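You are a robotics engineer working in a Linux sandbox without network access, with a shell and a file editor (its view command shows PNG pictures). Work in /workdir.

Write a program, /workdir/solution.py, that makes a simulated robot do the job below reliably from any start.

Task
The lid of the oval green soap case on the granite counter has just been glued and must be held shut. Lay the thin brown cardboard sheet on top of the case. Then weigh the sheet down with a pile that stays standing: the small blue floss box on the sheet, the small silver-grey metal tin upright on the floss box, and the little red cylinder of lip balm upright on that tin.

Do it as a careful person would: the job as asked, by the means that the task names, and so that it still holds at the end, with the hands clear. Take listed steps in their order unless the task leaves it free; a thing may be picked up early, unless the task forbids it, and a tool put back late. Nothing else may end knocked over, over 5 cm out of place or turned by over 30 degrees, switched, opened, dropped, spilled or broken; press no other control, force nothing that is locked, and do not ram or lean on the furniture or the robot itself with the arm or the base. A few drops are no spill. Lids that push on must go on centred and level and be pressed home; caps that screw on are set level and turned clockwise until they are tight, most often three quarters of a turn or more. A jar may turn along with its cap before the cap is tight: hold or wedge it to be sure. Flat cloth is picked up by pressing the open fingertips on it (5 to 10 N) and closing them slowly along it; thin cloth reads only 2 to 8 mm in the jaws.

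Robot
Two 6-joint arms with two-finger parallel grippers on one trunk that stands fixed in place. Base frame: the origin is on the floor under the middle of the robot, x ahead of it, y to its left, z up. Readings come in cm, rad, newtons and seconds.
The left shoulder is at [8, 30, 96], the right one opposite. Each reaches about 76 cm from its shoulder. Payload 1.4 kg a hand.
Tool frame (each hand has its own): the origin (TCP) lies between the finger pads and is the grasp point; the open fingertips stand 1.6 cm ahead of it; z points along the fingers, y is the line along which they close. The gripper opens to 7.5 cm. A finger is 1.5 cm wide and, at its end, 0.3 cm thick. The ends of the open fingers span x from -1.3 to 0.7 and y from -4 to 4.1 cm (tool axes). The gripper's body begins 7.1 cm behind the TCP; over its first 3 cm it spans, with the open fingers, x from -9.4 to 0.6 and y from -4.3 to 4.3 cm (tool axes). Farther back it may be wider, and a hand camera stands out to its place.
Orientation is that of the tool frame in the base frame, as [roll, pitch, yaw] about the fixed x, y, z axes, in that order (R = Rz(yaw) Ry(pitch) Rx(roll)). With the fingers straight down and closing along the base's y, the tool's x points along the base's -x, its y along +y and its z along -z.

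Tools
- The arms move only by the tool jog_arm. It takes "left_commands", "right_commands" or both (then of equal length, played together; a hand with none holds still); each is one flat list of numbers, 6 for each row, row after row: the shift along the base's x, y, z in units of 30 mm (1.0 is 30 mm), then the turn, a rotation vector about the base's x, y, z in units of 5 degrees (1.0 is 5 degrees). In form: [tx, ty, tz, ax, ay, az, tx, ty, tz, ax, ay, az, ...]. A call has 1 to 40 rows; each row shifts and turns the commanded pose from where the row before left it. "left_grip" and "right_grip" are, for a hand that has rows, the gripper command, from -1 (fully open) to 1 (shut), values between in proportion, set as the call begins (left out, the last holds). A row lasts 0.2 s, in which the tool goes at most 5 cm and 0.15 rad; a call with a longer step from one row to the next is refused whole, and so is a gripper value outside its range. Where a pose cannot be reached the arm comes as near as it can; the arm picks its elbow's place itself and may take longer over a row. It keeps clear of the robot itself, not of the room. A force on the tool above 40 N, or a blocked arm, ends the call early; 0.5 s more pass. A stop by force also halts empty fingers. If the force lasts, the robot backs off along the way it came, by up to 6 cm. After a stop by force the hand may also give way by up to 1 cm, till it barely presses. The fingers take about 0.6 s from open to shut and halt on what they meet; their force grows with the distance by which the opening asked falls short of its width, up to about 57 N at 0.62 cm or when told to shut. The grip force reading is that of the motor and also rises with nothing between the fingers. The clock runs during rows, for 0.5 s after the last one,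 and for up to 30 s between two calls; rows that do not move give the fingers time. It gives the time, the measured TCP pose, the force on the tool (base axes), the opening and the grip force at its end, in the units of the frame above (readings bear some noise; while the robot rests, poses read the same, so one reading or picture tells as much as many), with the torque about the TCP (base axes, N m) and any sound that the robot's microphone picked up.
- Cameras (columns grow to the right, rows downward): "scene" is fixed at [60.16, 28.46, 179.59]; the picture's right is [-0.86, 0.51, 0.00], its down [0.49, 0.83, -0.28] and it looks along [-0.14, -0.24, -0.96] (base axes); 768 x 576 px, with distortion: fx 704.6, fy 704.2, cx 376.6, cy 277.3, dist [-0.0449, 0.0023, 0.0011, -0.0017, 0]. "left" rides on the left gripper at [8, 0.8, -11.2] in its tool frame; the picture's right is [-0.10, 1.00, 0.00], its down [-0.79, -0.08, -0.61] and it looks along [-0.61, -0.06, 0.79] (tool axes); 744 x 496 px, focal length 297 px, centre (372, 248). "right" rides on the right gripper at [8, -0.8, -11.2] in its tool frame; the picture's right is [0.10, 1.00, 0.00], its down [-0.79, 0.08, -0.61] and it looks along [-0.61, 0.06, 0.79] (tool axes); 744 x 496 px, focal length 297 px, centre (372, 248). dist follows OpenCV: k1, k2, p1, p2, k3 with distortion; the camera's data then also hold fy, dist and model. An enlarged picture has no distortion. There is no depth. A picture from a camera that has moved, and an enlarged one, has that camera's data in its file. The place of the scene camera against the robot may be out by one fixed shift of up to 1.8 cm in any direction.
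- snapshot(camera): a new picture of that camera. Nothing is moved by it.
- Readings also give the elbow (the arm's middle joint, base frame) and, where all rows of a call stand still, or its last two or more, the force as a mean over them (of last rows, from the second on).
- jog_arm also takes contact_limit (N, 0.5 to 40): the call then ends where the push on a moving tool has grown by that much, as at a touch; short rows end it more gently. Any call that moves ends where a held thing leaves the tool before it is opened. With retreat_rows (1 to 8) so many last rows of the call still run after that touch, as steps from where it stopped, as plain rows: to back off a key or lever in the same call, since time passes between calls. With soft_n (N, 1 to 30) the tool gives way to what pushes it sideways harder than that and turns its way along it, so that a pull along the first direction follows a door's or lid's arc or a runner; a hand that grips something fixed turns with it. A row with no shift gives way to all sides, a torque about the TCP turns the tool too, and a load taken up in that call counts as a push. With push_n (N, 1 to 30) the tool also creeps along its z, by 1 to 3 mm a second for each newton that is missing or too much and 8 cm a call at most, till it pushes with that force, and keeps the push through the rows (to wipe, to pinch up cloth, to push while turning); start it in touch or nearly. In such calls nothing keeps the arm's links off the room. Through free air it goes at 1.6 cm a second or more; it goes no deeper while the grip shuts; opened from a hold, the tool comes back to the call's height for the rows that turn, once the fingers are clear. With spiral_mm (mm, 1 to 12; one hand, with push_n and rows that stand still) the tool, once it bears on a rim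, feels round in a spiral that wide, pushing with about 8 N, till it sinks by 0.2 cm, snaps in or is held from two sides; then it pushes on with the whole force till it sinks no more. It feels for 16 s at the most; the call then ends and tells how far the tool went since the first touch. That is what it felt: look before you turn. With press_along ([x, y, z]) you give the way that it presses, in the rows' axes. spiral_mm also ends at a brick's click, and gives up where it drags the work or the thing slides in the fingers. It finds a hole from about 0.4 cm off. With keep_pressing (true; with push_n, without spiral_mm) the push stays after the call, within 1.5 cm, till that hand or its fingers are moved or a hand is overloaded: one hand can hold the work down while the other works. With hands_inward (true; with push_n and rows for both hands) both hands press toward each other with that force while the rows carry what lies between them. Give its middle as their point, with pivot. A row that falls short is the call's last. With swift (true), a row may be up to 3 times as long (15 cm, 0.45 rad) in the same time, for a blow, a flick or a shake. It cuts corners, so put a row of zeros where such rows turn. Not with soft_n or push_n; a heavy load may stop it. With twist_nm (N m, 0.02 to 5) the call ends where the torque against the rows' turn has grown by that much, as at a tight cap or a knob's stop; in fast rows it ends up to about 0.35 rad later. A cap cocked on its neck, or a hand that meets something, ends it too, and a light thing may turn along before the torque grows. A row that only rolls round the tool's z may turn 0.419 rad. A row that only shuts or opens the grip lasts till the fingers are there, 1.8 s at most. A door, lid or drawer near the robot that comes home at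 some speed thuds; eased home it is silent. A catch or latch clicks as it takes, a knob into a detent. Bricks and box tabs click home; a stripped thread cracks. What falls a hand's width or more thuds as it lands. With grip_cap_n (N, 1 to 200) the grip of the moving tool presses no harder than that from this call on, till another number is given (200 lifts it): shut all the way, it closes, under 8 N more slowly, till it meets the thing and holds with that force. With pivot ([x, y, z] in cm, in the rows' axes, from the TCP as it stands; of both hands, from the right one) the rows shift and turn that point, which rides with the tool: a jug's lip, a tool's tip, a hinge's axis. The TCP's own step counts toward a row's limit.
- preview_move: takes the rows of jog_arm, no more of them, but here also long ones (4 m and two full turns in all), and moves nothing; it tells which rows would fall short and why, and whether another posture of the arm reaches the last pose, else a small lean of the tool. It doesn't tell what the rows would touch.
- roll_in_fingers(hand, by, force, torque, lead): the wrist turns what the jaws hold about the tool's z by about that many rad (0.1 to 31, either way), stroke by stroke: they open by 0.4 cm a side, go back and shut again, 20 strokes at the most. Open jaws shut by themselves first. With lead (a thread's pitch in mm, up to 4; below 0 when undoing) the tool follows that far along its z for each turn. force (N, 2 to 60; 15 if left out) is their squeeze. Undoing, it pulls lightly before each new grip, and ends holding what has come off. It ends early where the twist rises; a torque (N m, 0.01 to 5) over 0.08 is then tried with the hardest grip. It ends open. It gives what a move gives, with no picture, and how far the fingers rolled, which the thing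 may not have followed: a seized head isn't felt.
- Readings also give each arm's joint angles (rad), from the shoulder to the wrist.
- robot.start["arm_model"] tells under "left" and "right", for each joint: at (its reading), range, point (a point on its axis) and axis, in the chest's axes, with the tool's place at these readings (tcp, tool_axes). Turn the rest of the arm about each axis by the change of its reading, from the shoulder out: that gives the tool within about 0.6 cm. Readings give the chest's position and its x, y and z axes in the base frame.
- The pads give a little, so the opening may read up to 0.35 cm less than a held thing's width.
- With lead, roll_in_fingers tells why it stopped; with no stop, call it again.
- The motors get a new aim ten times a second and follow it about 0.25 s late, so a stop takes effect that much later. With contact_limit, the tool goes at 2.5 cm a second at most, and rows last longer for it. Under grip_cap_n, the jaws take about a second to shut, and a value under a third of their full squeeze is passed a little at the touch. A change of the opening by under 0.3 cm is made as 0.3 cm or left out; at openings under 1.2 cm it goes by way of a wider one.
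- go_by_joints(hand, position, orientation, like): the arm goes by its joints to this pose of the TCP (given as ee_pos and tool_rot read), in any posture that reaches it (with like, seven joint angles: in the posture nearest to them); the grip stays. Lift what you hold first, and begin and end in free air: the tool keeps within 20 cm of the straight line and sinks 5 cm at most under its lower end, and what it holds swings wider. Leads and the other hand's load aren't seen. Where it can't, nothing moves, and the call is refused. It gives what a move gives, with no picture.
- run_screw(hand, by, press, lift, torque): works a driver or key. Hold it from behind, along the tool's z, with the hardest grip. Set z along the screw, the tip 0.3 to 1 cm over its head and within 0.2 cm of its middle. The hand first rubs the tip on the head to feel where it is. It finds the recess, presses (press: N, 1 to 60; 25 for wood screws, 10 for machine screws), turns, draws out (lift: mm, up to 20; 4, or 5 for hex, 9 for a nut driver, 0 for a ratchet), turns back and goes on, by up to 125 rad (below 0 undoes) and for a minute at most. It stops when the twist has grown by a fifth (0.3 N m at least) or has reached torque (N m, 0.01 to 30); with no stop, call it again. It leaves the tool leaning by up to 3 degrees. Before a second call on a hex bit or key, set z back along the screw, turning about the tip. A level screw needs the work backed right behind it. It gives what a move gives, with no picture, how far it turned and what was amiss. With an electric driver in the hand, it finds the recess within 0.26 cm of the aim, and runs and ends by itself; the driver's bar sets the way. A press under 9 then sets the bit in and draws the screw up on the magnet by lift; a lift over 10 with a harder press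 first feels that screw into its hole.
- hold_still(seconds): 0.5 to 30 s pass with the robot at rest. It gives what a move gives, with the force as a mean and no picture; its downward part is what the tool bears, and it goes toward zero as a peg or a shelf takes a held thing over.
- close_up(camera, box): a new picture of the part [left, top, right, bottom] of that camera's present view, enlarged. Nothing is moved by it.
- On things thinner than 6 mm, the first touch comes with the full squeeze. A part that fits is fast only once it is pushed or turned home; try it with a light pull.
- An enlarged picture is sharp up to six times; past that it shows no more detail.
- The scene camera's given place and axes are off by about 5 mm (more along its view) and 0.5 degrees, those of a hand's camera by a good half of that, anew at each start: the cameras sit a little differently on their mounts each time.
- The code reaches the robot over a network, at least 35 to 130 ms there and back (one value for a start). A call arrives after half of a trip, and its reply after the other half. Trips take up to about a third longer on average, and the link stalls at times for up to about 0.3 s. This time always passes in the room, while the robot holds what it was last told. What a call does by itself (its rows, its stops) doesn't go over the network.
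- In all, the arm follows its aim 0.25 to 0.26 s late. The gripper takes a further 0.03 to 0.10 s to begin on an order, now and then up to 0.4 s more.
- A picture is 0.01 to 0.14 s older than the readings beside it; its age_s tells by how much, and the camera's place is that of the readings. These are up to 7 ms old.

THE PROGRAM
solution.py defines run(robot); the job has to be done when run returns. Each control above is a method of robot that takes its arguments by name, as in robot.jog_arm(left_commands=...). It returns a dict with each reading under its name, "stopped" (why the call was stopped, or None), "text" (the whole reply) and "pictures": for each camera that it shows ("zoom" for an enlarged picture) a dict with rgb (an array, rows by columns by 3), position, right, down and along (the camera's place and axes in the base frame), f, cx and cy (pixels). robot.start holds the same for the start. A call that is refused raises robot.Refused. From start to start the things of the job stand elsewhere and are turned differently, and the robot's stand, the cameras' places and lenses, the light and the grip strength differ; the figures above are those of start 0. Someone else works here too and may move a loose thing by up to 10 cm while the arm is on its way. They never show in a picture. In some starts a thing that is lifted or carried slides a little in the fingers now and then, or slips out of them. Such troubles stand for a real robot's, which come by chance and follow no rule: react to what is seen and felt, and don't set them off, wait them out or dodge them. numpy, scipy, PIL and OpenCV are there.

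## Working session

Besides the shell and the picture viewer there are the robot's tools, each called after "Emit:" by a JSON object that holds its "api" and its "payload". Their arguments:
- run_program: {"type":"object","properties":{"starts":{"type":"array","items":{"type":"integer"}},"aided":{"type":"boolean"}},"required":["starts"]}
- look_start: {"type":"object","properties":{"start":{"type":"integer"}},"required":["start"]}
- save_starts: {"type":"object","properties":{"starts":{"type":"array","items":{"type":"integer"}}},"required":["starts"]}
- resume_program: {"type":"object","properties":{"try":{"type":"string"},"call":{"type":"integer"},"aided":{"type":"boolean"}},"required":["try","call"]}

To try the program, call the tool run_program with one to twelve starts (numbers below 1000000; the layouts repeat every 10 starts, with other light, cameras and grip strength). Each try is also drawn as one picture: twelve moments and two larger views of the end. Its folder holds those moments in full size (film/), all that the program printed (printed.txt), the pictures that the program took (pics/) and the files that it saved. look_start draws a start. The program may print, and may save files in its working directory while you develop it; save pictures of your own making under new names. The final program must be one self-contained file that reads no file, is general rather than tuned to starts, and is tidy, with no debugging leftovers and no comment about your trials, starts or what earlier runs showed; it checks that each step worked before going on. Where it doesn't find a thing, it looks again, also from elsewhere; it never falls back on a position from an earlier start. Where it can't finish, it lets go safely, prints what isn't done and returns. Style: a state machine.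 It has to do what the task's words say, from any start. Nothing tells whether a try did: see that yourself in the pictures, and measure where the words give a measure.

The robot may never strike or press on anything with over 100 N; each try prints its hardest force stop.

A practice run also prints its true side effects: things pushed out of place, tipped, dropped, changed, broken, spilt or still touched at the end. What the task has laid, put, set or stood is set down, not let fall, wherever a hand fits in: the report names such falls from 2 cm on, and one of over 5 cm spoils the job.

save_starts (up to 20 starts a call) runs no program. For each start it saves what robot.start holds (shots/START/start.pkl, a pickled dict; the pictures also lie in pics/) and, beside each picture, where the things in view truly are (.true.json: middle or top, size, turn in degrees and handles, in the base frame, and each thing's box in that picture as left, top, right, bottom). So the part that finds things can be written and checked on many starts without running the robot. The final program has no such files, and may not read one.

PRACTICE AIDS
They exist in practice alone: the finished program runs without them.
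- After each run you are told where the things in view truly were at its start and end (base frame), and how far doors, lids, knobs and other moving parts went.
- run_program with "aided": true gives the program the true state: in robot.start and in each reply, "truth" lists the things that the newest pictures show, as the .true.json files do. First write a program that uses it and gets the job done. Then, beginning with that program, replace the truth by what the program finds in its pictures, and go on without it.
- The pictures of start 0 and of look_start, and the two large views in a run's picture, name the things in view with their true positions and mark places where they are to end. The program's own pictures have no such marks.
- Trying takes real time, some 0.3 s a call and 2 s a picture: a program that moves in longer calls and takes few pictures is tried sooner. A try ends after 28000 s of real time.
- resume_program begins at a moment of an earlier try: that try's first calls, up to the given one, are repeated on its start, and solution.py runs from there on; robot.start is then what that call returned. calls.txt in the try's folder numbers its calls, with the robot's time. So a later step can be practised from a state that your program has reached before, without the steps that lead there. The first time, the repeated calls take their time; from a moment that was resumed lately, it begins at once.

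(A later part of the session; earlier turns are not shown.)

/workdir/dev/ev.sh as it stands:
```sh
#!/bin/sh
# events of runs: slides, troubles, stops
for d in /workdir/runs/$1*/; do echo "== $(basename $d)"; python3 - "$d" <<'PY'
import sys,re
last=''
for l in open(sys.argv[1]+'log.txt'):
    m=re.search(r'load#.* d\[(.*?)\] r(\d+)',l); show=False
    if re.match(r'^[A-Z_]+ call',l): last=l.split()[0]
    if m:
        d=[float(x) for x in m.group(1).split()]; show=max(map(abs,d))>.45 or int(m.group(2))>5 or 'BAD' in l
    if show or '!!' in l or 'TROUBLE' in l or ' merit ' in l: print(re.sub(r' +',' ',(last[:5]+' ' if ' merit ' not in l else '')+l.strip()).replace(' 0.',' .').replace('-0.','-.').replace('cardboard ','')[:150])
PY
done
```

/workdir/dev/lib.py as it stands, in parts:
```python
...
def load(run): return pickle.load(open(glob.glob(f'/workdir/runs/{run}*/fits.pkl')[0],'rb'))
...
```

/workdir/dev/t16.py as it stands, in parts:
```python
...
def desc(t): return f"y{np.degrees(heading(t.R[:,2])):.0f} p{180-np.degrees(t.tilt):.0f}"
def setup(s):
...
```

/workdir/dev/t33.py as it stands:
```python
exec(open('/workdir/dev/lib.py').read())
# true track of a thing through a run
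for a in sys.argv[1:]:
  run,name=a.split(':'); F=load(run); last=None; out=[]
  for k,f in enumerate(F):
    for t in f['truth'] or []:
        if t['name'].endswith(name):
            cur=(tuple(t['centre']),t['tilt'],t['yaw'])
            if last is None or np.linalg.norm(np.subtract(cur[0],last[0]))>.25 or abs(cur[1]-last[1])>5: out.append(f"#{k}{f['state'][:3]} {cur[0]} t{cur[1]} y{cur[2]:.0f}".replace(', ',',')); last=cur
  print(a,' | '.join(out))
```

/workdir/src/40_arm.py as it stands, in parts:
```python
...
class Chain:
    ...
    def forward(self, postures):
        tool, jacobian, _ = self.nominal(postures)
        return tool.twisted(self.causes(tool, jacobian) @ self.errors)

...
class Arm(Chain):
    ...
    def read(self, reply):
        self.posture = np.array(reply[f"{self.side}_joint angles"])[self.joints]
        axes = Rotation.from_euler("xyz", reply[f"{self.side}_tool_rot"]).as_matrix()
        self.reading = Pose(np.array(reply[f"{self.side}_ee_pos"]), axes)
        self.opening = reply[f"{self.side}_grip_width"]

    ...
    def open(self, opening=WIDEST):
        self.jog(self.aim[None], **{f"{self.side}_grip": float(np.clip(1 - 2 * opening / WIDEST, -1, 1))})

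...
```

Emit:
{"api": "run_program", "payload": {"starts": [210,213,215], "aided": true}}

```text
start 210: the program ran to its end; ended at 997 s after 653 calls; force stops 0; side effects: none; picture: runs/018_start210/film.png
truly, at the start (base frame, cm): cardboard sheet middle [55.5, 3.2, 86.2], turned -90.0 degrees; soap box middle [65.8, -4.8, 88.0], turned -94.0 degrees; floss box middle [58.0, 32.0, 87.5], turned -90.0 degrees; small tin middle [57.5, 24.7, 89.5], turned -158.0 degrees; lip balm middle [59.0, 14.1, 89.0], turned -90.0 degrees; body lotion bottle middle [60.0, 41.0, 93.3], turned -40.0 degrees; body lotion pump middle [59.7, 40.6, 103.0], slid to -0.0 (shut 0.0, open 1.3); hand wash bottle middle [67.5, 41.2, 91.8], turned -10.0 degrees
truly, at the end (base frame, cm): cardboard sheet middle [65.8, -5.1, 90.2], turned -39.0 degrees; soap box middle [65.8, -4.8, 88.0], turned -94.0 degrees; floss box middle [65.4, -5.0, 91.9], turned -122.0 degrees; small tin middle [65.6, -5.2, 96.9], turned -151.0 degrees; lip balm middle [65.6, -5.2, 103.4], turned 3.0 degrees; body lotion pump middle [59.7, 40.6, 103.0], slid to -0.0 (shut 0.0, open 1.3); body lotion bottle middle [60.0, 41.0, 93.3], turned -40.0 degrees; hand wash pump middle [67.4, 40.9, 100.0], slid to -0.0 (shut 0.0, open 1.3)
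truly, parts that move: body lotion pump slides from 0 (shut) to 13 (open) mm: -0 at the start, -0 to -0 on the way, -0 at the end; hand wash pump slides from 0 (shut) to 13 (open) mm: -0 at the start, -0 to -0 on the way, -0 at the end; washbasin tap turns from 0 (shut) to 120 (open) degrees: 0 at the start, 0 to 0 on the way, 0 at the end
GRASP: hook: tipped it over
GRASP: the right arm was stopped: stopped in row 21 (right hand): the arm was blocked (hand on something outside); the commanded pose is now the measured one
ALIGN: the right hand is held up
ALIGN: the right hand is held up
REACH: the soap case is no longer where it was
REACH: the right hand is held up
GRASP: the lip balm is not in the fingers
stacked 5 setbacks 7 detours 4 calls 653 real 1932s

start 213: the program ran to its end; ended at 447 s after 305 calls; force stops 0; side effects: red tin tipped; red tin on the floor; red tin was dropped, not set down; picture: runs/018_start213/film.png
truly, at the start (base frame, cm): cardboard sheet middle [45.5, 8.2, 86.2], turned -90.0 degrees; soap box middle [66.1, -0.1, 88.0], turned 157.0 degrees; floss box middle [45.7, 36.5, 87.5], turned 131.0 degrees; small tin middle [56.6, 35.6, 89.5], turned 64.0 degrees; lip balm middle [49.0, 19.1, 89.0], turned -90.0 degrees; body lotion bottle middle [50.0, 46.0, 93.3], turned -40.0 degrees; body lotion pump middle [49.7, 45.6, 103.0], slid to -0.0 (shut 0.0, open 1.3); hand wash bottle middle [57.5, 46.2, 91.8], turned -10.0 degrees; hand wash pump middle [57.4, 45.9, 100.0], slid to -0.0 (shut 0.0, open 1.3); soap tub middle [68.5, 43.6, 89.0], turned -90.0 degrees; round soap cake middle [68.5, 43.6, 90.5], turned -90.0 degrees; lid middle [64.5, -55.2, 77.7], turned -100.0 degrees; stand mirror glass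 middle [56.5, -47.5, 58.5], turned to 0.0 degrees (shut -30.0, open 45.0); washbasin tap middle [75.7, 43.0, 107.1], turned to 0.0 degrees (shut 0.0, open 120.0); cleaning alcohol bottle middle [64.5, -55.2, 64.4], turned -100.0 degrees; stand mirror middle [56.3, -47.5, 54.3], turned -82.0 degrees
truly, at the end (base frame, cm): cardboard sheet middle [66.6, -0.3, 90.2], turned -43.0 degrees; soap box middle [66.1, -0.1, 88.0], turned 157.0 degrees; floss box middle [66.3, -0.7, 91.9], turned 65.0 degrees; small tin middle [66.7, -1.0, 96.9], turned 19.0 degrees; lip balm middle [30.3, 8.8, 1.6], turned -71.0 degrees; body lotion pump middle [49.7, 45.6, 103.0], slid to -0.0 (shut 0.0, open 1.3); body lotion bottle middle [50.0, 46.0, 93.3], turned -40.0 degrees; hand wash pump middle [57.4, 45.9, 100.0], slid to -0.0 (shut 0.0, open 1.3); hand wash bottle middle [57.5, 46.2, 91.8], turned -10.0 degrees
truly, parts that move: body lotion pump slides from 0 (shut) to 13 (open) mm: -0 at the start, -0 to -0 on the way, -0 at the end; hand wash pump slides from 0 (shut) to 13 (open) mm: -0 at the start, -0 to -0 on the way, -0 at the end; stand mirror glass turns from -30 (shut) to 45 (open) degrees: 0 at the start, 0 to 0 on the way, 0 at the end; washbasin tap turns from 0 (shut) to 120 (open) degrees: 0 at the start, 0 to 0 on the way, 0 at the end
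CARRY: the left arm was stopped: stopped in row 7 (left hand): the held thing left the tool; the commanded pose is now the measured one
GRASP: hook: tipped it over
GRASP: the right arm was stopped: stopped in row 20 (right hand): the arm was blocked (hand on something outside); the commanded pose is now the measured one
RECOVER: row 1 steps farther than a row can; nothing moved
RECOVER: row 1 steps farther than a row can; nothing moved
RECOVER: row 1 steps farther than a row can; nothing moved
RECOVER: row 1 steps farther than a row can; nothing moved
RECOVER: row 1 steps farther than a row can; nothing moved
RECOVER: row 1 steps farther than a row can; nothing moved
RECOVER: row 1 steps farther than a row can; nothing moved
RECOVER: row 1 steps farther than a row can; nothing moved
RECOVER: row 1 steps farther than a row can; nothing moved
Not on the pile: lip balm
stacked 4 setbacks 12 detours 1 calls 296 real 846s

start 215: the program ran to its end; ended at 285 s after 194 calls; force stops 0; side effects: small tin tipped; small tin was dropped, not set down; picture: runs/018_start215/film.png
truly, at the start (base frame, cm): cardboard sheet middle [40.5, 8.2, 86.2], turned -90.0 degrees; soap box middle [58.2, -1.0, 88.0], turned -17.0 degrees; floss box middle [43.9, 36.0, 87.5], turned 164.0 degrees; small tin middle [46.8, 26.3, 89.5], turned -129.0 degrees; lip balm middle [44.0, 19.1, 89.0], turned -90.0 degrees; body lotion bottle middle [45.0, 46.0, 93.3], turned -40.0 degrees; body lotion pump middle [44.7, 45.6, 103.0], slid to -0.0 (shut 0.0, open 1.3); hand wash bottle middle [52.5, 46.2, 91.8], turned -10.0 degrees; hand wash pump middle [52.4, 45.9, 100.0], slid to -0.0 (shut 0.0, open 1.3); lid middle [59.5, -55.2, 77.7], turned -100.0 degrees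; soap tub middle [63.5, 43.6, 89.0], turned -90.0 degrees; round soap cake middle [63.5, 43.6, 90.5], turned -90.0 degrees; stand mirror glass middle [51.5, -47.5, 58.5], turned to 0.0 degrees (shut -30.0, open 45.0); cleaning alcohol bottle middle [59.5, -55.2, 64.4], turned -100.0 degrees; stand mirror middle [51.3, -47.5, 54.3], turned -82.0 degrees; rag middle [81.8, -30.8, 78.6], its own corners [[81.1, -25.6, 76.6], [88.7, -28.6, 76.6], [78.6, -38.5, 78.6], [83.2, -34.3, 77.3]], 38% lying open
truly, at the end (base frame, cm): cardboard sheet middle [58.3, -1.1, 90.2], turned -51.0 degrees; soap box middle [58.2, -1.0, 88.0], turned -17.0 degrees; floss box middle [58.2, -1.2, 91.9], turned 147.0 degrees; small tin middle [66.7, 19.5, 76.2], turned 114.0 degrees; lip balm middle [44.0, 19.2, 89.0], turned -89.0 degrees; body lotion pump middle [44.7, 45.6, 103.0], slid to -0.0 (shut 0.0, open 1.3); body lotion bottle middle [45.0, 46.0, 93.3], turned -40.0 degrees; hand wash pump middle [52.4, 45.9, 100.0], slid to -0.0 (shut 0.0, open 1.3); hand wash bottle middle [52.5, 46.2, 91.8], turned -10.0 degrees; round soap cake middle [63.5, 43.6, 90.5], turned -90.0 degrees; soap tub middle [63.5, 43.6, 89.0], turned -90.0 degrees
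truly, parts that move: body lotion pump slides from 0 (shut) to 13 (open) mm: -0 at the start, -0 to -0 on the way, -0 at the end; hand wash pump slides from 0 (shut) to 13 (open) mm: -0 at the start, -0 to -0 on the way, -0 at the end; stand mirror glass turns from -30 (shut) to 45 (open) degrees: 0 at the start, 0 to 0 on the way, 0 at the end; washbasin tap turns from 0 (shut) to 120 (open) degrees: 0 at the start, 0 to 0 on the way, 0 at the end
GRASP: hook: tipped it over
No hand can bring the tin to the pile
No hand can bring the tin to the pile
No hand can bring the tin to the pile
Not on the pile: tin, lip balm
stacked 3 setbacks 1 detours 0 calls 194 real 578s
```

```bash
cd /workdir; dev/ev.sh 018 | cut -c1-170; python3 dev/t33.py 018_start213:tin 018_start213:balm 018_start215:tin 018_start210:balm | cut -c1-1500
```

```text
== 018_start210
sheet right merit -1.75 yaw -1 pitch 78 spot [65.77 -6.87 89.17] goal tilt 3 grip [-7.5 5. 1.1]
GRASP load#96 t=104 at [49.7 -6.9 89.2] d[ .6 .1 -.1] r1 e0.98 c0.99 tilt 10 w0.35 g23.8 true 10 [-. -1.8 -.6]
floss box left merit -1.56 yaw -0 pitch 65 spot [65.77 -7.1 89.57] goal tilt 0 grip [0. 1.2 2.3]
tin left merit -.43 yaw -10 pitch 75 spot [65.44 -6.91 92.57] goal tilt 0 grip [0. . 4.2]
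tin left merit -2.44 yaw -6 pitch 40 spot [57.92 24.04 85.17] goal tilt 90 grip [-.3 -. 4.2]
tin left merit -2.15 yaw -36 pitch 20 spot [57.92 30.44 85.17] goal tilt 0 grip [-.94 .34 4.2 ]
SET_D load#602 t=431 at [57. 29.6 89.4] d[-. -. -.] r0 e0.69 c0.40 BAD tilt 0 w4.73 g11.2 true 1 [-.1 -1.7 -1.1]
tin left merit -.46 yaw 31 pitch 75 spot [65.44 -6.91 92.57] goal tilt 0 grip [0. . 4.2]
lip balm right merit -.35 yaw 30 pitch 70 spot [65.67 -7.17 99.57] goal tilt 0 grip [0. . 3.6]
GRASP !! stopped stopped in row 21 (right hand): the arm was blocked (hand on something outside); the commanded pose is now the measured one
GRASP !! at [54.27 8.32 87.32] opening 3.07 over counter 2.2
RECOV load#792 t=564 at [46.8 2.1 81.7] d[0.7 .5 .6] r0 e0.33 c1.00 BAD tilt 48 w3.02 g13.8 true 13 [ .3 -1.9 -1.8]
RECOV load#802 t=570 at [55.6 9.1 94. ] d[0. . 1.1] r0 e0.45 c1.00 tilt 19 w2.99 g14.2 true 18 [ .5 -1.6 -1.1]
CARRY load#813 t=575 at [ 57.3 1.6 100.2] d[1.1 .9 .5] r33 e0.86 c1.00 tilt 20 w2.99 g14.3 true 23 [ .3 -1.9 -.7]
ALIGN TROUBLE the right hand is held up
ALIGN TROUBLE the right hand is held up
SET_D load#987 t=677 at [57.3 22.9 88.5] d[ .7 .6 -.4] r13 e0.29 c0.91 BAD tilt 56 w2.93 g17.0 true 37 [ .3 -1.5 -1.9]
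lip balm left merit -1.48 yaw -33 pitch 76 spot [65.67 -7.18 99.57] goal tilt 0 grip [0. . 4.5]
REACH TROUBLE the soap case is no longer where it was
lip balm right merit -1.46 yaw -0 pitch 96 spot [65.67 -7.18 99.57] goal tilt 0 grip [0. . 4.5]
REACH TROUBLE the right hand is held up
lip balm right merit -2.09 yaw 10 pitch 96 spot [65.68 -7.18 99.57] goal tilt 0 grip [0. . 4.5]
GRASP TROUBLE the lip balm is not in the fingers
lip balm left merit -2.14 yaw 23 pitch 44 spot [56.64 31.08 85.17] goal tilt 0 grip [-.94 -.34 4.5 ]
lip balm left merit -.64 yaw 31 pitch 80 spot [65.68 -7.18 99.57] goal tilt 0 grip [0. . 3.6]
== 018_start213
sheet right merit -1.82 yaw 9 pitch 78 spot [67.58 .28 88.65] goal tilt 3 grip [-7.5 5. 1.1]
floss box left merit -.92 yaw 41 pitch 65 spot [68.04 .1 89.05] goal tilt 0 grip [0. . 2.3]
CARRY !! stopped stopped in row 7 (left hand): the held thing left the tool; the commanded pose is now the measured one
CARRY !! at [48.99 33.48 91.61] opening .0 over counter 7.0
CARRY TROUBLE the left arm was stopped: stopped in row 7 (left hand): the held thing left the tool; the commanded pose is now the measured one
floss box left merit -1.37 yaw 34 pitch 65 spot [68.03 .11 89.05] goal tilt 0 grip [0. . 2.3]
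tin left merit -1.12 yaw 0 pitch 65 spot [67.77 -.3 92.05] goal tilt 0 grip [0. . 5.2]
GRASP !! HOOK pretends the other end is the top
tin left merit -1.26 yaw 20 pitch 65 spot [67.77 -.3 92.05] goal tilt 0 grip [0. . 5.2]
lip balm right merit -.43 yaw 30 pitch 75 spot [68.16 -.71 99.05] goal tilt 0 grip [0. . 3.6]
GRASP !! stopped stopped in row 20 (right hand): the arm was blocked (hand on something outside); the commanded pose is now the measured one
GRASP !! at [48.48 17.02 87.21] opening 3.0 over counter 2.6
CARRY load#614 t=434 at [44.4 12.4 86.6] d[-1.5 -.6 3.1] r39 e0.91 c0.95 tilt 74 w3.0 g14.9 true 72 [ 1.1 .6 -1.2]
RELEA !! 292 heard: thud
== 018_start215
sheet right merit -2.47 yaw 20 pitch 78 spot [57.26 -1.87 89.21] goal tilt 3 grip [-5. 5. 1.1]
floss box left merit -.98 yaw -15 pitch 50 spot [57.38 -1.93 89.61] goal tilt 0 grip [0. . 2.3]
tin left merit -.27 yaw -30 pitch 55 spot [57.26 -2.01 92.61] goal tilt 0 grip [0. . 4.2]
018_start213:tin #0unf (56.6,35.6,89.5) t0 y64 | #409gra (56.5,35.6,91.4) t0 y64 | #410rec (54.4,35.7,89.5) t0 y64 | #483gra (54.6,35.8,91.6) t0 y64 | #484car (51.6,30.4,95.4) t0 y56 | #494car (51.9,20.8,98.8) t0 y43 | #504car (55.5,12.7,100.3) t1 y31 | #514car (58.1,3.8,99.0) t1 y20 | #524car (66.3,-0.9,99.4) t0 y18 | #545ali (66.6,-0.9,98.3) t1 y19 | #556set (66.6,-1.0,96.9) t1 y19
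018_start213:balm #0unf (49.0,19.1,89.0) t0 y-90 | #613gra (49.0,18.8,90.5) t1 y-90 | #614car (42.4,11.4,89.0) t72 y-73
018_start215:tin #0unf (46.8,26.3,89.5) t0 y-129 | #341gra (46.8,26.2,91.6) t1 y-130 | #342rec (66.7,19.5,76.2) t92 y114
018_start210:balm #0unf (59.0,14.1,89.0) t0 y-90 | #790gra (59.1,14.1,90.8) t0 y-89 | #791rec (52.0,8.9,89.0) t3 y-89 | #792rec (46.6,4.0,83.8) t13 y-88 | #802rec (54.7,10.5,95.6) t18 y-88 | #813car (56.3,3.0,101.7) t23 y-80 | #823car (56.0,10.5,97.4) t26 y-81 | #833car (55.8,18.1,92.6) t28 y-78 | #853ali (56.1,18.2,90.7) t27 y-79 | #863rec (55.5,17.9,89.3) t16 y-81 | #864rec (56.3,15.6,89.5) t17 y-86 | #874rec (57.8,13.7,94.1) t27 y-91 | #885car (56.9,18.6,93.9) t32 y-87 | #895car (55.9,23.1,93.1) t37 y-83 | #915ali (56.1,23.4,90.6) t36 y-83 | #925rec (55.7,23.4,91.4) t34 y-83 | #926rec (57.1,19.3,93.9) t30 y-87 | #936rec (58.5,14.0,93.9) t26 y-91 | #947car (55.1,17.3,94.0) t33 y-81 | #957car (55.9,22.8,93.0) t36 y-73 | #977ali (56.1,23.4,91.0) t36 y-76 | #987set (56.2,23.5,89.4) t37 y-76 | #997sur (55.4,22.1,87.6) t90 y-43 | #1117rec (55.2,22.7,87.6) t90 y-45 | #1170gra (54.8,23.0,89.1) t90 y-45 | #1171car (55.2,25.0,90.6) t82 y-31 | #1181car (55.3,26.9,91.5) t69 y-13 | #1191car (55.5,28.1,92.7) t53 y8 | #1201car (55.8,29.9,92.7) t34 y30 | #1211car (55.7,31.5,92.9) t15 y52 | #1221car (56.8,32.6,92.8) t0 y65 | #1241ali (56.7,32.6,90.6) t0 y65 | #1251set (56.7,32.6,89.1) t0 y65 | #1307gra (56.6,32.6,90.8) t0 y65 | #1308car (58.0,25.2,94.1) t1 y52 | #1318car (57.6,16.5,98.1) t1 y37 | #1328car (60.4,8.9,101.4) t1 y24 | #1338car (62.4,1.2,104.8) t1 y11 | #1348car (65.9,-5.0,106.7) t1 y4 | #1369ali (65.9,-5.4,104.7) t0 y3 | #1380ali (65.6,-5.2,103.9) t1 y3 | #1391set (65.6,-5.2,1
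```

```bash
cd /workdir && python3 - <<'EOF'
exec(open('/workdir/dev/t16.py').read())
arms,room,S=setup(0); A={a.side:a for a in arms}
for run,n in (('018_start213',9),('018_start210',7)):
    J=pickle.load(open(f'/workdir/runs/{run}/joints.pkl','rb'))
    k=[i for i,j in enumerate(J) if j[2]=='lip balm'][0]
    for side,state,ld,before,aim,lead,after in J[k:k+n]:
        a=A[side]; t=a.forward(before); print(side,state,np.degrees(before).round(),t.p,desc(t),'aim',np.degrees(aim).round(),'->',np.degrees(after).round(),a.forward(after).p)
    print(len(J)-k)
EOF
grep -A40 'hand on something' runs/018_start213/log.txt | grep -v 'fit#\|locate' | cut -c1-170 | head -30; grep -B4 -A14 -m1 'right hand is held up' runs/018_start210/log.txt | grep -v 'fit#\|locate' | cut -c1-170
```

```text
right grasp [ 54.  51.  81. -27. 113.   6.] [49.3 19.6 90.3] y30 p76 aim [ 54.  47.  80. -23. 114.   7.] -> [ 54.  49.  81. -23. 113.   6.] [49.4 19.4 92. ]
right carry [ 51.  71.  19.  53. 104.  20.] [47.4 17.  88.7] y29 p39 aim [ 52.  46.  69.  26. 106.  18.] -> [ 52.  46.  68.  30. 106.  18.] [43.3 12.4 88.3]
right release [ 52.  46.  68.  30. 106.  18.] [43.3 12.4 88.3] y26 p39 aim [ 52.  46.  69.  26. 106.  18.] -> [ 52.  46.  68.  30. 106.  18.] [43.4 12.1 88.3]
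right release [ 52.  46.  68.  30. 106.  18.] [43.4 12.1 88.3] y25 p39 aim [ 52.  46.  69.  26. 106.  18.] -> [ 52.  46.  68.  30. 107.  18.] [43.4 12.1 88.3]
right release [ 52.  46.  68.  30. 107.  18.] [43.4 12.1 88.3] y25 p39 aim [ 54.  35.  75.  33. 107.  21.] -> [ 54.  36.  76.  36. 107.  20.] [39.   9.7 91.8]
right release [ 54.  36.  76.  36. 107.  20.] [39.   9.7 91.8] y24 p36 aim [ -2. -39. 120.  64.  89.  -2.] -> [ -5. -38. 121.  66.  89.  -7.] [ 23.9 -31.9 103.2]
6
right grasp [ 42.  58.  64. -13. 101.   7.] [59.3 14.8 90.9] y31 p72 aim [ 42.  55.  61.  -9. 100.   7.] -> [ 42.  56.  63. -10. 101.   7.] [59.2 14.7 92.3]
right grasp [ 42.  56.  63. -10. 101.   7.] [59.2 14.7 92.3] y31 p71 aim [ 42.  55.  61.  -9. 101.   7.] -> [ 42.  56.  62. -10. 101.   7.] [59.2 14.9 92.8]
right recover [41. 69. 24. 48. 96. 12.] [54.3 10.9 88.9] y31 p40 aim [41. 70. 29. 54. 96. 12.] -> [41. 69. 24. 51. 96. 12.] [53.3 10.5 88.1]
right recover [41. 69. 24. 51. 96. 12.] [53.3 10.5 88.1] y31 p37 aim [41. 70. 29. 56. 97. 12.] -> [41. 70. 22. 52. 96. 12.] [53.6 10.3 88.2]
right recover [41. 70. 22. 52. 96. 12.] [53.6 10.3 88.2] y31 p37 aim [41. 70. 29. 59. 96. 12.] -> [41. 71. 20. 53. 96. 13.] [53.3 10.3 88.2]
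right recover [41. 71. 20. 53. 96. 13.] [53.3 10.3 88.2] y31 p36 aim [41. 69. 29. 60. 97. 12.] -> [41. 69. 23. 53. 96. 13.] [52.9  9.8 88.1]
right recover [41. 69. 23. 53. 96. 13.] [52.9  9.8 88.1] y30 p35 aim [41. 70. 29. 60. 97. 12.] -> [41. 70. 22. 54. 96. 12.] [52.6  9.7 88. ]
137
   !! stopped stopped in row 20 (right hand): the arm was blocked (hand on something outside); the commanded pose is now the measured one
   !! at [48.48 17.02 87.21] opening 3.0 over counter 2.6
RECOVER call 288 t=430
RECOVER call 288 t=430
RECOVER call 288 t=430
RECOVER call 288 t=430
RECOVER call 288 t=430
RECOVER call 288 t=430
RECOVER call 288 t=430
RECOVER call 288 t=430
RECOVER call 288 t=430
GIVE_UP call 288 t=430
CARRY call 288 t=430
   load#614 t=434 at [44.4 12.4 86.6] d[-1.5 -0.6  3.1] r39 e0.91 c0.95 tilt 74 w3.0 g14.9 true 72 [ 1.1  0.6 -1.2]
RELEASE call 291 t=434
   !! 292 heard: thud
     slide [-3.96 -1.74  5.5 ] [0. 0. 0.] got [-4.45 -2.3   3.49] [-2.   2.7  0.4] F[4 4 0]
{'jog_arm': [122.0, 572.0], 'snapshotl': [43.0, 40.0], 'snapshotr': [25.0, 24.0], 'snapshots': [58.0, 84.0], 'close_ups': [48.0, 61.0]}
     slide [0.23 0.14 1.24] [ 0.9 -1.1 -0.2] got [-0.   -0.18  0.21] [-0.  -0.  -0.3] F[-1 -1 -2]
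     slide [0.23 0.32 1.03] [ 1.  -1.   0.1] got [-0.09  0.18  0.21] [ 0.3 -0.3  0.3] F[ 2  3 -1]
     slide [0.33 0.14 0.81] [ 0.7 -0.8 -0.2] got [ 0.1  -0.41 -0.25] [-0.7  0.6 -0.5] F[0 1 0]
     slide [0.23 0.56 1.07] [ 1.4 -1.4  0.3] got [-0.06  0.54 -0.05] [ 0.7 -0.6  0.7] F[-3 -3  0]
  TROUBLE the right hand is held up
RECOVER call 400 t=604
     slide [0. 0. 2.] [0. 0. 0.] got [-0.48 -0.52 -0.13] [-1.8  1.7  0. ] F[-5 -5  1]
     slide [0.48 0.52 2.13] [ 1.8 -1.7 -0. ] got [ 0.01  0.04 -0.09] [ 0.1  0.3 -0.1] F[0 0 2]
     slide [0.48 0.48 2.23] [ 1.7 -2.   0.1] got [-0.05 -0.03  0.1 ] [-0.2  0.  -0. ] F[6 5 0]
     slide [0.53 0.51 2.12] [ 1.9 -2.   0.1] got [-0.02 -0.22  0.04] [-0.2  0.1  0.1] F[ 0 -2 -1]
     slide [0.54 0.73 2.08] [ 2.2 -2.   0. ] got [-0.14  0.21 -0.16] [0.3 0.  0.1] F[-2 -3  2]
   load#864 t=618 at [57.5 14.3 88.2] d[-0.1 -0.1  0. ] r0 e0.85 c0.98 tilt 24 w2.96 g11.2 true 17 [ 0.1 -2.1 -0.8]
   load#874 t=622 at [59.2 12.4 93. ] d[-0.1 -0.1  0. ] r0 e1.00 c0.98 tilt 33 w2.96 g10.3 true 27 [ 0.  -2.1 -0.7]
SURVEY call 413 t=622
PLAN call 415 t=622
```

```bash
cd /workdir && python3 - <<'EOF'
exec(open('/workdir/dev/t16.py').read())
arms,room,S=setup(0); A={a.side:a for a in arms}
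import re
for run in ('014_start106','015_start105','016_start200','018_start213'):
    L=open(f'/workdir/runs/{run}/log.txt').read().split('\n'); k=[i for i,l in enumerate(L) if 'left the tool' in l][0]
    print(run,[l for l in L[:k] if ' merit ' in l][-1][:120])
    J=pickle.load(open(f'/workdir/runs/{run}/joints.pkl','rb'))
    k=[i for i,j in enumerate(J) if j[1]=='recover' and J[i-1][2]][0]
    for j,w in ((J[k-1],6),(J[k],3)):
        t=A[j[0]].forward(j[w]); print('   ',t.p,desc(t))
EOF
python3 dev/t33.py 018_start213:floss\ box | cut -c1-300; grep -c . runs/016_start200/calls.txt; ls runs/016_start200/film
```

```text
014_start106   tin left merit -0.14 yaw 2 pitch 50 spot [52.03 -0.84 92.69] grip [0.  0.  4.2]
    [43.8 11.4 92.2] y3 p50
    [45.1  9.7 97.4] y-2 p50
015_start105   tin left merit -0.26 yaw -30 pitch 55 spot [57.06 -1.27 92.85] grip [0.  0.  4.2]
    [42.1  1.9 92.2] y19 p79
    [42.1  1.9 92.2] y19 p79
016_start200   tin left merit -0.46 yaw 10 pitch 75 spot [68.3  -2.17 92.09] grip [0.  0.  4.2]
    [58.5 24.8 91.6] y10 p73
    [58.9 24.7 98.6] y9 p74
018_start213   floss box left merit -0.92 yaw 41 pitch 65 spot [68.04  0.1  89.05] goal tilt 0 grip [0.  0.  2.3]
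    [46.1 37.2 89.7] y42 p63
    [47.8 32.8 92.6] y34 p63
018_start213:floss box #0unf (45.7,36.5,87.5) t0 y131 | #220gra (45.4,36.7,89.3) t1 y132 | #221rec (46.8,34.5,87.5) t0 y124 | #285gra (46.6,34.6,89.1) t0 y124 | #286car (48.1,28.4,94.1) t1 y112 | #295car (47.9,20.1,98.8) t2 y97 | #304car (53.9,13.0,99.1) t2 y84 | #313car (60.5,5.6,96.9) t1 y72 | #32
233
00_0s.png
01_45s.png
02_87s.png
03_121s.png
04_159s.png
05_188s.png
06_212s.png
07_238s.png
08_264s.png
09_312s.png
10_369s.png
11_412s.png
```

```bash
cd /workdir && cat build.sh && wc -l src/* && cat src/40_arm.py
```

```text
#!/bin/sh
cd /workdir && cat src/[0-9]*.py > solution.py
[ "$1" = dev ] && cat dev/debug.py >> solution.py
python3 -m py_compile solution.py && wc -l solution.py
  241 src/10_shapes.py
  296 src/20_vision.py
  162 src/30_counter.py
  289 src/40_arm.py
  365 src/50_planning.py
  487 src/60_job.py
 1840 total
# ---------------------------------------------------------------- the arms

WIDEST = 7.5
BLADE = np.array([(0.45, 0, 1.55), (0.45, 0.15, 1.55), (-0.6, 0, 1.55), (-0.6, 0.15, 1.55),
                  (0.8, 0, -4.9), (0.8, 2, -4.9), (-5.5, 0, -4.9), (-1, 2, -4.9)])
FINGERS = {side: Thing("finger", Solid(BLADE * [1, side, 1]), is_dark) for side in (1, -1)}
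ROOTS = {side: block((-9.4, 0.7), (0, 2.4 * side), (-7.1, -4.9)) for side in (1, -1)}
RAIL = block((-9.4, 0.8), (-4.3, 4.3), (-9, -5))
MOTOR = Solid(lathe(1, 1, [(3, -9), (3.6, -15), (4.2, -18), (4.2, -27)], 8).corners - [4.45, 0, 0])
STALK = block((-1.5, 7.6), (-1.2, 1.2), (-12.4, -11.6))
CAMERA = block((-1, 1), (-1, 1), (-2, 0))
BERTH = block((-12, 12), (-7.5, 7.5), (-40, 4.5))
CUBE = block((-1, 1), (-1, 1), (-1, 1)).corners


def gripper(opening):
    """The (solid, pose) pairs of a gripper in its tool frame; the two blades come first."""
    jaws = {side: standing((0, side * opening / 2, 0)) for side in (1, -1)}
    return ([(FINGERS[side].solid, jaw) for side, jaw in jaws.items()]
            + [(ROOTS[side], jaw) for side, jaw in jaws.items()] + [(RAIL, ORIGIN)])


def span(twists):
    """Length of twists, a turn counting as the way of a point 25 cm from its axis."""
    return np.linalg.norm(twists * [1, 1, 1, 25, 25, 25], axis=-1)


class Chain:
    """An arm's kinematics, and a Kalman filter for how far its tool truly is from where the motors tell."""

    # The causes of that error: shift, turn and scale of the map, offsets of the joints, shift and turn of the tool.
    SPREADS = np.repeat([2.0, 0.5 * DEG, 0.004, 3 * DEG, 0.4, 2 * DEG], [3, 3, 1, 6, 3, 3])
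    SCATTER = np.diag(np.repeat([0.1, 0.2 * DEG], 3) ** 2)

    def __init__(self, model, chest):
        self.joints = np.any(model["axis"], axis=1)
        self.zero = np.array(model["at"])[self.joints]
        self.low, self.high = (np.array(model["range"])[self.joints] + [0.03, -0.03]).T
        self.points = np.array(model["point"])[self.joints] + chest
        self.axes = np.array(model["axis"])[self.joints]
        self.axes /= np.linalg.norm(self.axes, axis=1, keepdims=True)
        self.tool = Pose(model["tcp"] + chest, Rotation.from_matrix(np.transpose(model["tool_axes"])).as_matrix())
        upper, fore = np.diff(self.points[1:4], axis=0)
        self.low[2] = self.zero[2] - np.arccos(upper @ fore / np.linalg.norm(upper) / np.linalg.norm(fore)) + 0.3
        self.errors, self.doubts = np.zeros(len(self.SPREADS)), np.diag(self.SPREADS ** 2)

    def nominal(self, postures):
        """Tool poses as the motors tell them, their Jacobians, and the places of the joints."""
        frame, pivots, axes = ORIGIN, [], []
        for point, axis, angles in zip(self.points, self.axes, (postures - self.zero).T):
            turn = rotation(np.multiply.outer(angles, axis))
            frame = frame @ Pose(point - turn @ point, turn)
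            pivots.append(frame(point))
            axes.append(frame.R @ axis)
        tool, pivots, axes = frame @ self.tool, np.stack(pivots, -2), np.stack(axes, -2)
        return tool, np.concatenate([np.cross(axes, tool.p[..., None, :] - pivots), axes], -1).swapaxes(-1, -2), pivots

    def causes(self, tool, jacobian):
        """The twist of the tool that each cause of error brings about."""
        arms = tool.p - self.tool.p
        in_tool, scale = np.zeros_like(jacobian), np.zeros_like(jacobian[..., :1])
        in_tool[..., :3, :3] = in_tool[..., 3:, 3:] = tool.R
        scale[..., :3, 0] = arms
        return np.concatenate([lever(arms), scale, jacobian, in_tool], -1)

    def forward(self, postures):
        tool, jacobian, _ = self.nominal(postures)
        return tool.twisted(self.causes(tool, jacobian) @ self.errors)

    def facing(self, poses):
        """Postures that face an array of poses, from which to solve for them."""
        postures = np.tile([0.0, 0.3, 1.7, 0.3, np.pi / 2, 0.0], (len(poses.p), 1))
        postures[:, 0] = self.axes[0, 2] * heading(poses.p - self.points[0])
        return postures

    def solve(self, poses, seed):
        """Postures for an array of poses, and how far each keeps from the joints' limits (-1: out of reach)."""
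        weights = np.array([0.05, 0.05, 0.05, 1, 1, 1])
        postures = np.broadcast_to(seed, (len(poses.p), 6))
        for _ in range(30):
            tool, jacobian, _ = self.nominal(postures)
            miss = tool.twisted(self.causes(tool, jacobian) @ self.errors).twist_to(poses) * weights
            if np.abs(miss).max() < 2e-4:
                break
            jacobian = jacobian * weights[:, None]
            across = jacobian.swapaxes(1, 2)
            step = (across @ np.linalg.solve(jacobian @ across + 1e-3 * np.eye(6), miss[..., None]))[..., 0]
            step /= np.maximum(1, np.abs(step).max(1, keepdims=True) / 0.5)
            postures = np.clip(postures + step, self.low, self.high)
        slack = np.minimum(postures - self.low, self.high - postures).min(1)
        return postures, np.where(np.abs(miss).max(1) < 3e-3, slack, -1.0)

    def doubt(self, postures):
        """Uncertainty of the true tool pose, as a span."""
        causes = self.causes(*self.nominal(postures)[:2])
        return span(np.sqrt(np.einsum("...ij,jk,...ik->...i", causes, self.doubts, causes)))

    def learn(self, posture, error, covariance):
        """Take in a measured error, unless it is at odds with the earlier ones."""
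        causes = self.causes(*self.nominal(posture)[:2])
        surprise = error - causes @ self.errors
        trust = np.linalg.inv(causes @ self.doubts @ causes.T + covariance + self.SCATTER)
        if surprise @ trust @ surprise > 60:
            return False
        gain = self.doubts @ causes.T @ trust
        self.errors = self.errors + gain @ surprise
        self.doubts = self.doubts - gain @ causes @ self.doubts
        return True


class Arm(Chain):
    """One arm of the robot with its gripper and camera."""

    FRICTION = np.array([0.15, 0.62, 0.45, 0.35, 0.21, 0.21]) * DEG

    def __init__(self, robot, side):
        super().__init__(robot.start["arm_model"][side], np.array(robot.start["chest position"]))
        self.robot, self.side = robot, side
        self.shoulder = self.points[0]
        self.read(robot.start)
        self.gains = white_gains(robot.start["pictures"][side])
        self.first_view = View(robot.start["pictures"][side], self.gains)
        self.stated_mount = self.mount = self.reading.inverse() @ self.first_view.pose
        self.aim, self.lead, self.load = self.posture, np.zeros(6), None
        self.other, self.mishaps = None, []

    def read(self, reply):
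        self.posture = np.array(reply[f"{self.side}_joint angles"])[self.joints]
        axes = Rotation.from_euler("xyz", reply[f"{self.side}_tool_rot"]).as_matrix()
        self.reading = Pose(np.array(reply[f"{self.side}_ee_pos"]), axes)
        self.opening = reply[f"{self.side}_grip_width"]

    @property
    def pose(self):
        return self.reading.twisted(self.causes(*self.nominal(self.posture)[:2]) @ self.errors)

    def parts(self, opening):
        return gripper(opening) + [(MOTOR, ORIGIN), (STALK, ORIGIN), (CAMERA, self.mount)]

    def skin(self, opening, load=None):
        """Points on the hand and on a (thing, pose) in it, and the distance that each is to keep from all else."""
        points = np.concatenate([pose(solid.skin) for solid, pose in self.parts(opening)])
        margins = np.where(points[:, 2] > -0.5, 0.4, 0.8)
        if load:
            points = np.r_[points, load[1](load[0].solid.skin)]
        return points, np.r_[margins, np.full(len(points) - len(margins), 0.5)]

    def clearance(self, room, tools, skin, without=()):
        """The room that each point of the hand has to spare at each of an array of tool poses."""
        points, margins = tools(skin[0]), skin[1]
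        from_other = BERTH.distance(self.other.pose.inverse()(points))
        return np.minimum.reduce([room.from_things(points, without), room.from_furniture(points), from_other]) - margins

    def misgivings(self, tools):
        """How much tool poses are like those at which something went wrong."""
        return sum(np.exp(-span(tools.twist_to(mishap)) / 5) for mishap in self.mishaps)

    @property
    def empty(self):
        return self.load is None or self.opening < 0.5 * min(self.load[0].size) - 0.1

    def held(self):
        return [(self.load[0].solid, self.pose @ self.load[1])] if self.load else []

    def jaws(self):
        """What hides things from the hand's own camera."""
        tool = self.pose
        return [(solid, tool @ pose) for solid, pose in gripper(self.opening)]

    def bulk(self):
        """What hides things from the scene camera."""
        tool, pivots = self.pose, self.nominal(self.posture)[2]
        links = [Solid(np.r_[a + 4.5 * CUBE, b + 4.5 * CUBE]) for a, b in zip(pivots[1:4], pivots[2:5])]
        return [(solid, tool @ pose) for solid, pose in self.parts(self.opening)] + [(link, ORIGIN) for link in links]

    # ---- moving

    def jog(self, aims, **options):
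        """Give the joints one aim after the other."""
        for first in range(0, len(aims), 39):
            part = aims[first:first + 39]
            tools = self.nominal(np.r_[[self.aim], part, part[-1:]])[0]
            rows = tools.at(np.s_[:-1]).twist_to(tools.at(np.s_[1:])) / np.repeat([3, 5 * DEG], 3)
            reply = self.robot.jog_arm(**{f"{self.side}_commands": rows.ravel().tolist()}, **options)
            self.read(reply)
            self.aim = part[-1]
            if reply["stopped"] or "out of reach" in reply["text"]:
                self.aim, self.lead = self.posture, np.zeros(6)
                if "left the tool" in reply["text"]:
                    self.opening = 0.0
                else:
                    self.mishaps.append(self.pose)
                raise Trouble(f"the {self.side} arm was stopped: {reply['stopped'] or 'out of reach'}")

    def trace(self, postures, step):
        """Postures along straight lines through the given ones, at most `step` apart and closer at both ends."""
        fine = np.concatenate([np.linspace(a, b, 12) for a, b in zip(postures, postures[1:])])
        tools = self.nominal(fine)[0]
        way = np.r_[0, np.cumsum(span(tools.at(np.s_[:-1]).twist_to(tools.at(np.s_[1:]))) + 1e-9)]
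        count = np.arange(2 + int(way[-1] / step + min(2.0, way[-1] / step)))
        marks = np.r_[0, np.cumsum(np.minimum(3, 1 + np.minimum(count, count[::-1])))]
        return np.array([np.interp(marks * way[-1] / marks[-1], way, angles) for angles in fine.T]).T

    def follow(self, postures, step):
        """Go through postures, with each joint's aim ahead by as much as friction holds the joint back.

        The shoulder's friction grows with the stretch of the arm; FRICTION holds for half a metre.
        """
        stretch = np.hypot(*(self.forward(postures[-1]).p - self.shoulder)[:2])
        aims, friction = [self.aim], self.FRICTION * [1, stretch / 50, 1, 1, 1, 1]
        for change in np.diff(self.trace(postures, step), axis=0):
            lead = np.clip(self.lead + 6 * change, -friction, friction)
            aims.append(np.clip(aims[-1] + change + lead - self.lead, self.low - 0.03, self.high + 0.03))
            self.lead = lead
        self.jog(np.array(aims[1:]))

    def slide(self, twist, step=0.6):
        """Move the tool in a straight line."""
        shares = np.linspace(0, 1, 2 + int(span(twist) / 2))
        poses = self.forward(self.posture).twisted(np.outer(shares, twist))
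        self.follow(self.solve(poses, self.posture)[0], step)

    def settle(self, goal, tolerance=0.2):
        """Slide to a pose and take up what the soft joints leave of the way."""
        for _ in range(5):
            twist = self.pose.twist_to(goal)
            if np.abs(twist[:3]).max() < tolerance and np.abs(twist[3:]).max() < 0.1 * tolerance:
                return
            self.slide(twist)
        if np.linalg.norm(goal.p - self.pose.p) > tolerance + 0.6:
            raise Trouble(f"the {self.side} hand is held up")

    def lower(self, goal):
        """Sink to a pose, or till the tool stays behind because it is borne, and leave no push. Whether it is borne."""
        shortfall, unpressed = 0.0, (self.aim, self.lead)
        for _ in range(8):
            twist, height = self.pose.twist_to(goal), self.pose.p[2]
            if -twist[2] < (0.45 if shortfall else 0.2) or shortfall > 0.8:
                break
            steer, sink = 0.6 * (twist[2] < -0.6), min(1.2, 0.08 - 0.6 * twist[2])
            self.slide(np.r_[steer * twist[:2], -sink, steer * twist[3:]], 0.3)
            sunk = height - self.pose.p[2]
            if sunk < 0.4 * sink:
                shortfall += sink - sunk
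            else:
                shortfall, unpressed = 0.0, (self.aim, self.lead)
        if shortfall:
            aim, self.lead = unpressed
            self.jog(aim[None])
        return shortfall > 0

    def open(self, opening=WIDEST):
        self.jog(self.aim[None], **{f"{self.side}_grip": float(np.clip(1 - 2 * opening / WIDEST, -1, 1))})

    def shut(self, force):
        self.jog(np.tile(self.aim, (6, 1)), grip_cap_n=force, **{f"{self.side}_grip": 1.0})

    # ---- seeing

    def look(self):
        view = View(self.robot.snapshot(camera=self.side)["pictures"][self.side], self.gains)
        self.reading = view.pose @ self.stated_mount.inverse()
        view.pose = self.pose @ self.mount
        return view

    def find_fingers(self):
        """Correct the camera's place on the hand by where it sees the open fingers."""
        views = [self.first_view, self.look()]
        for view in views:
            view.pose = self.stated_mount
        fingers = [(FINGERS[side], standing((0, side * WIDEST / 2, 0))) for side in (1, -1)]
        fit = fit_outline(fingers, views, freedom([0.3] * 3, [0.005] * 3), gripper(WIDEST)[2:])
        if fit.edge > 0.35:
            self.mount = fingers[0][1] @ fit.pose.inverse() @ self.stated_mount

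    def locate(self, view, counter, blockers):
        """Learn from the granite in a view that was just taken where the hand truly is."""
        searches = (60, 12, 4) if self.doubt(self.posture) > 2 else (24, 6) if self.doubt(self.posture) > 0.6 else (10, 4)
        placed = counter.place_camera(view, blockers + self.jaws() + self.held(), searches)
        if placed is None:
            return False
        camera, covariance = placed
        tool = camera @ self.mount.inverse()
        carry = lever(tool.p - camera.p)
        learnt = self.learn(self.posture, self.reading.twist_to(tool), carry @ covariance @ carry.T)
        view.pose = self.pose @ self.mount
        return learnt
```

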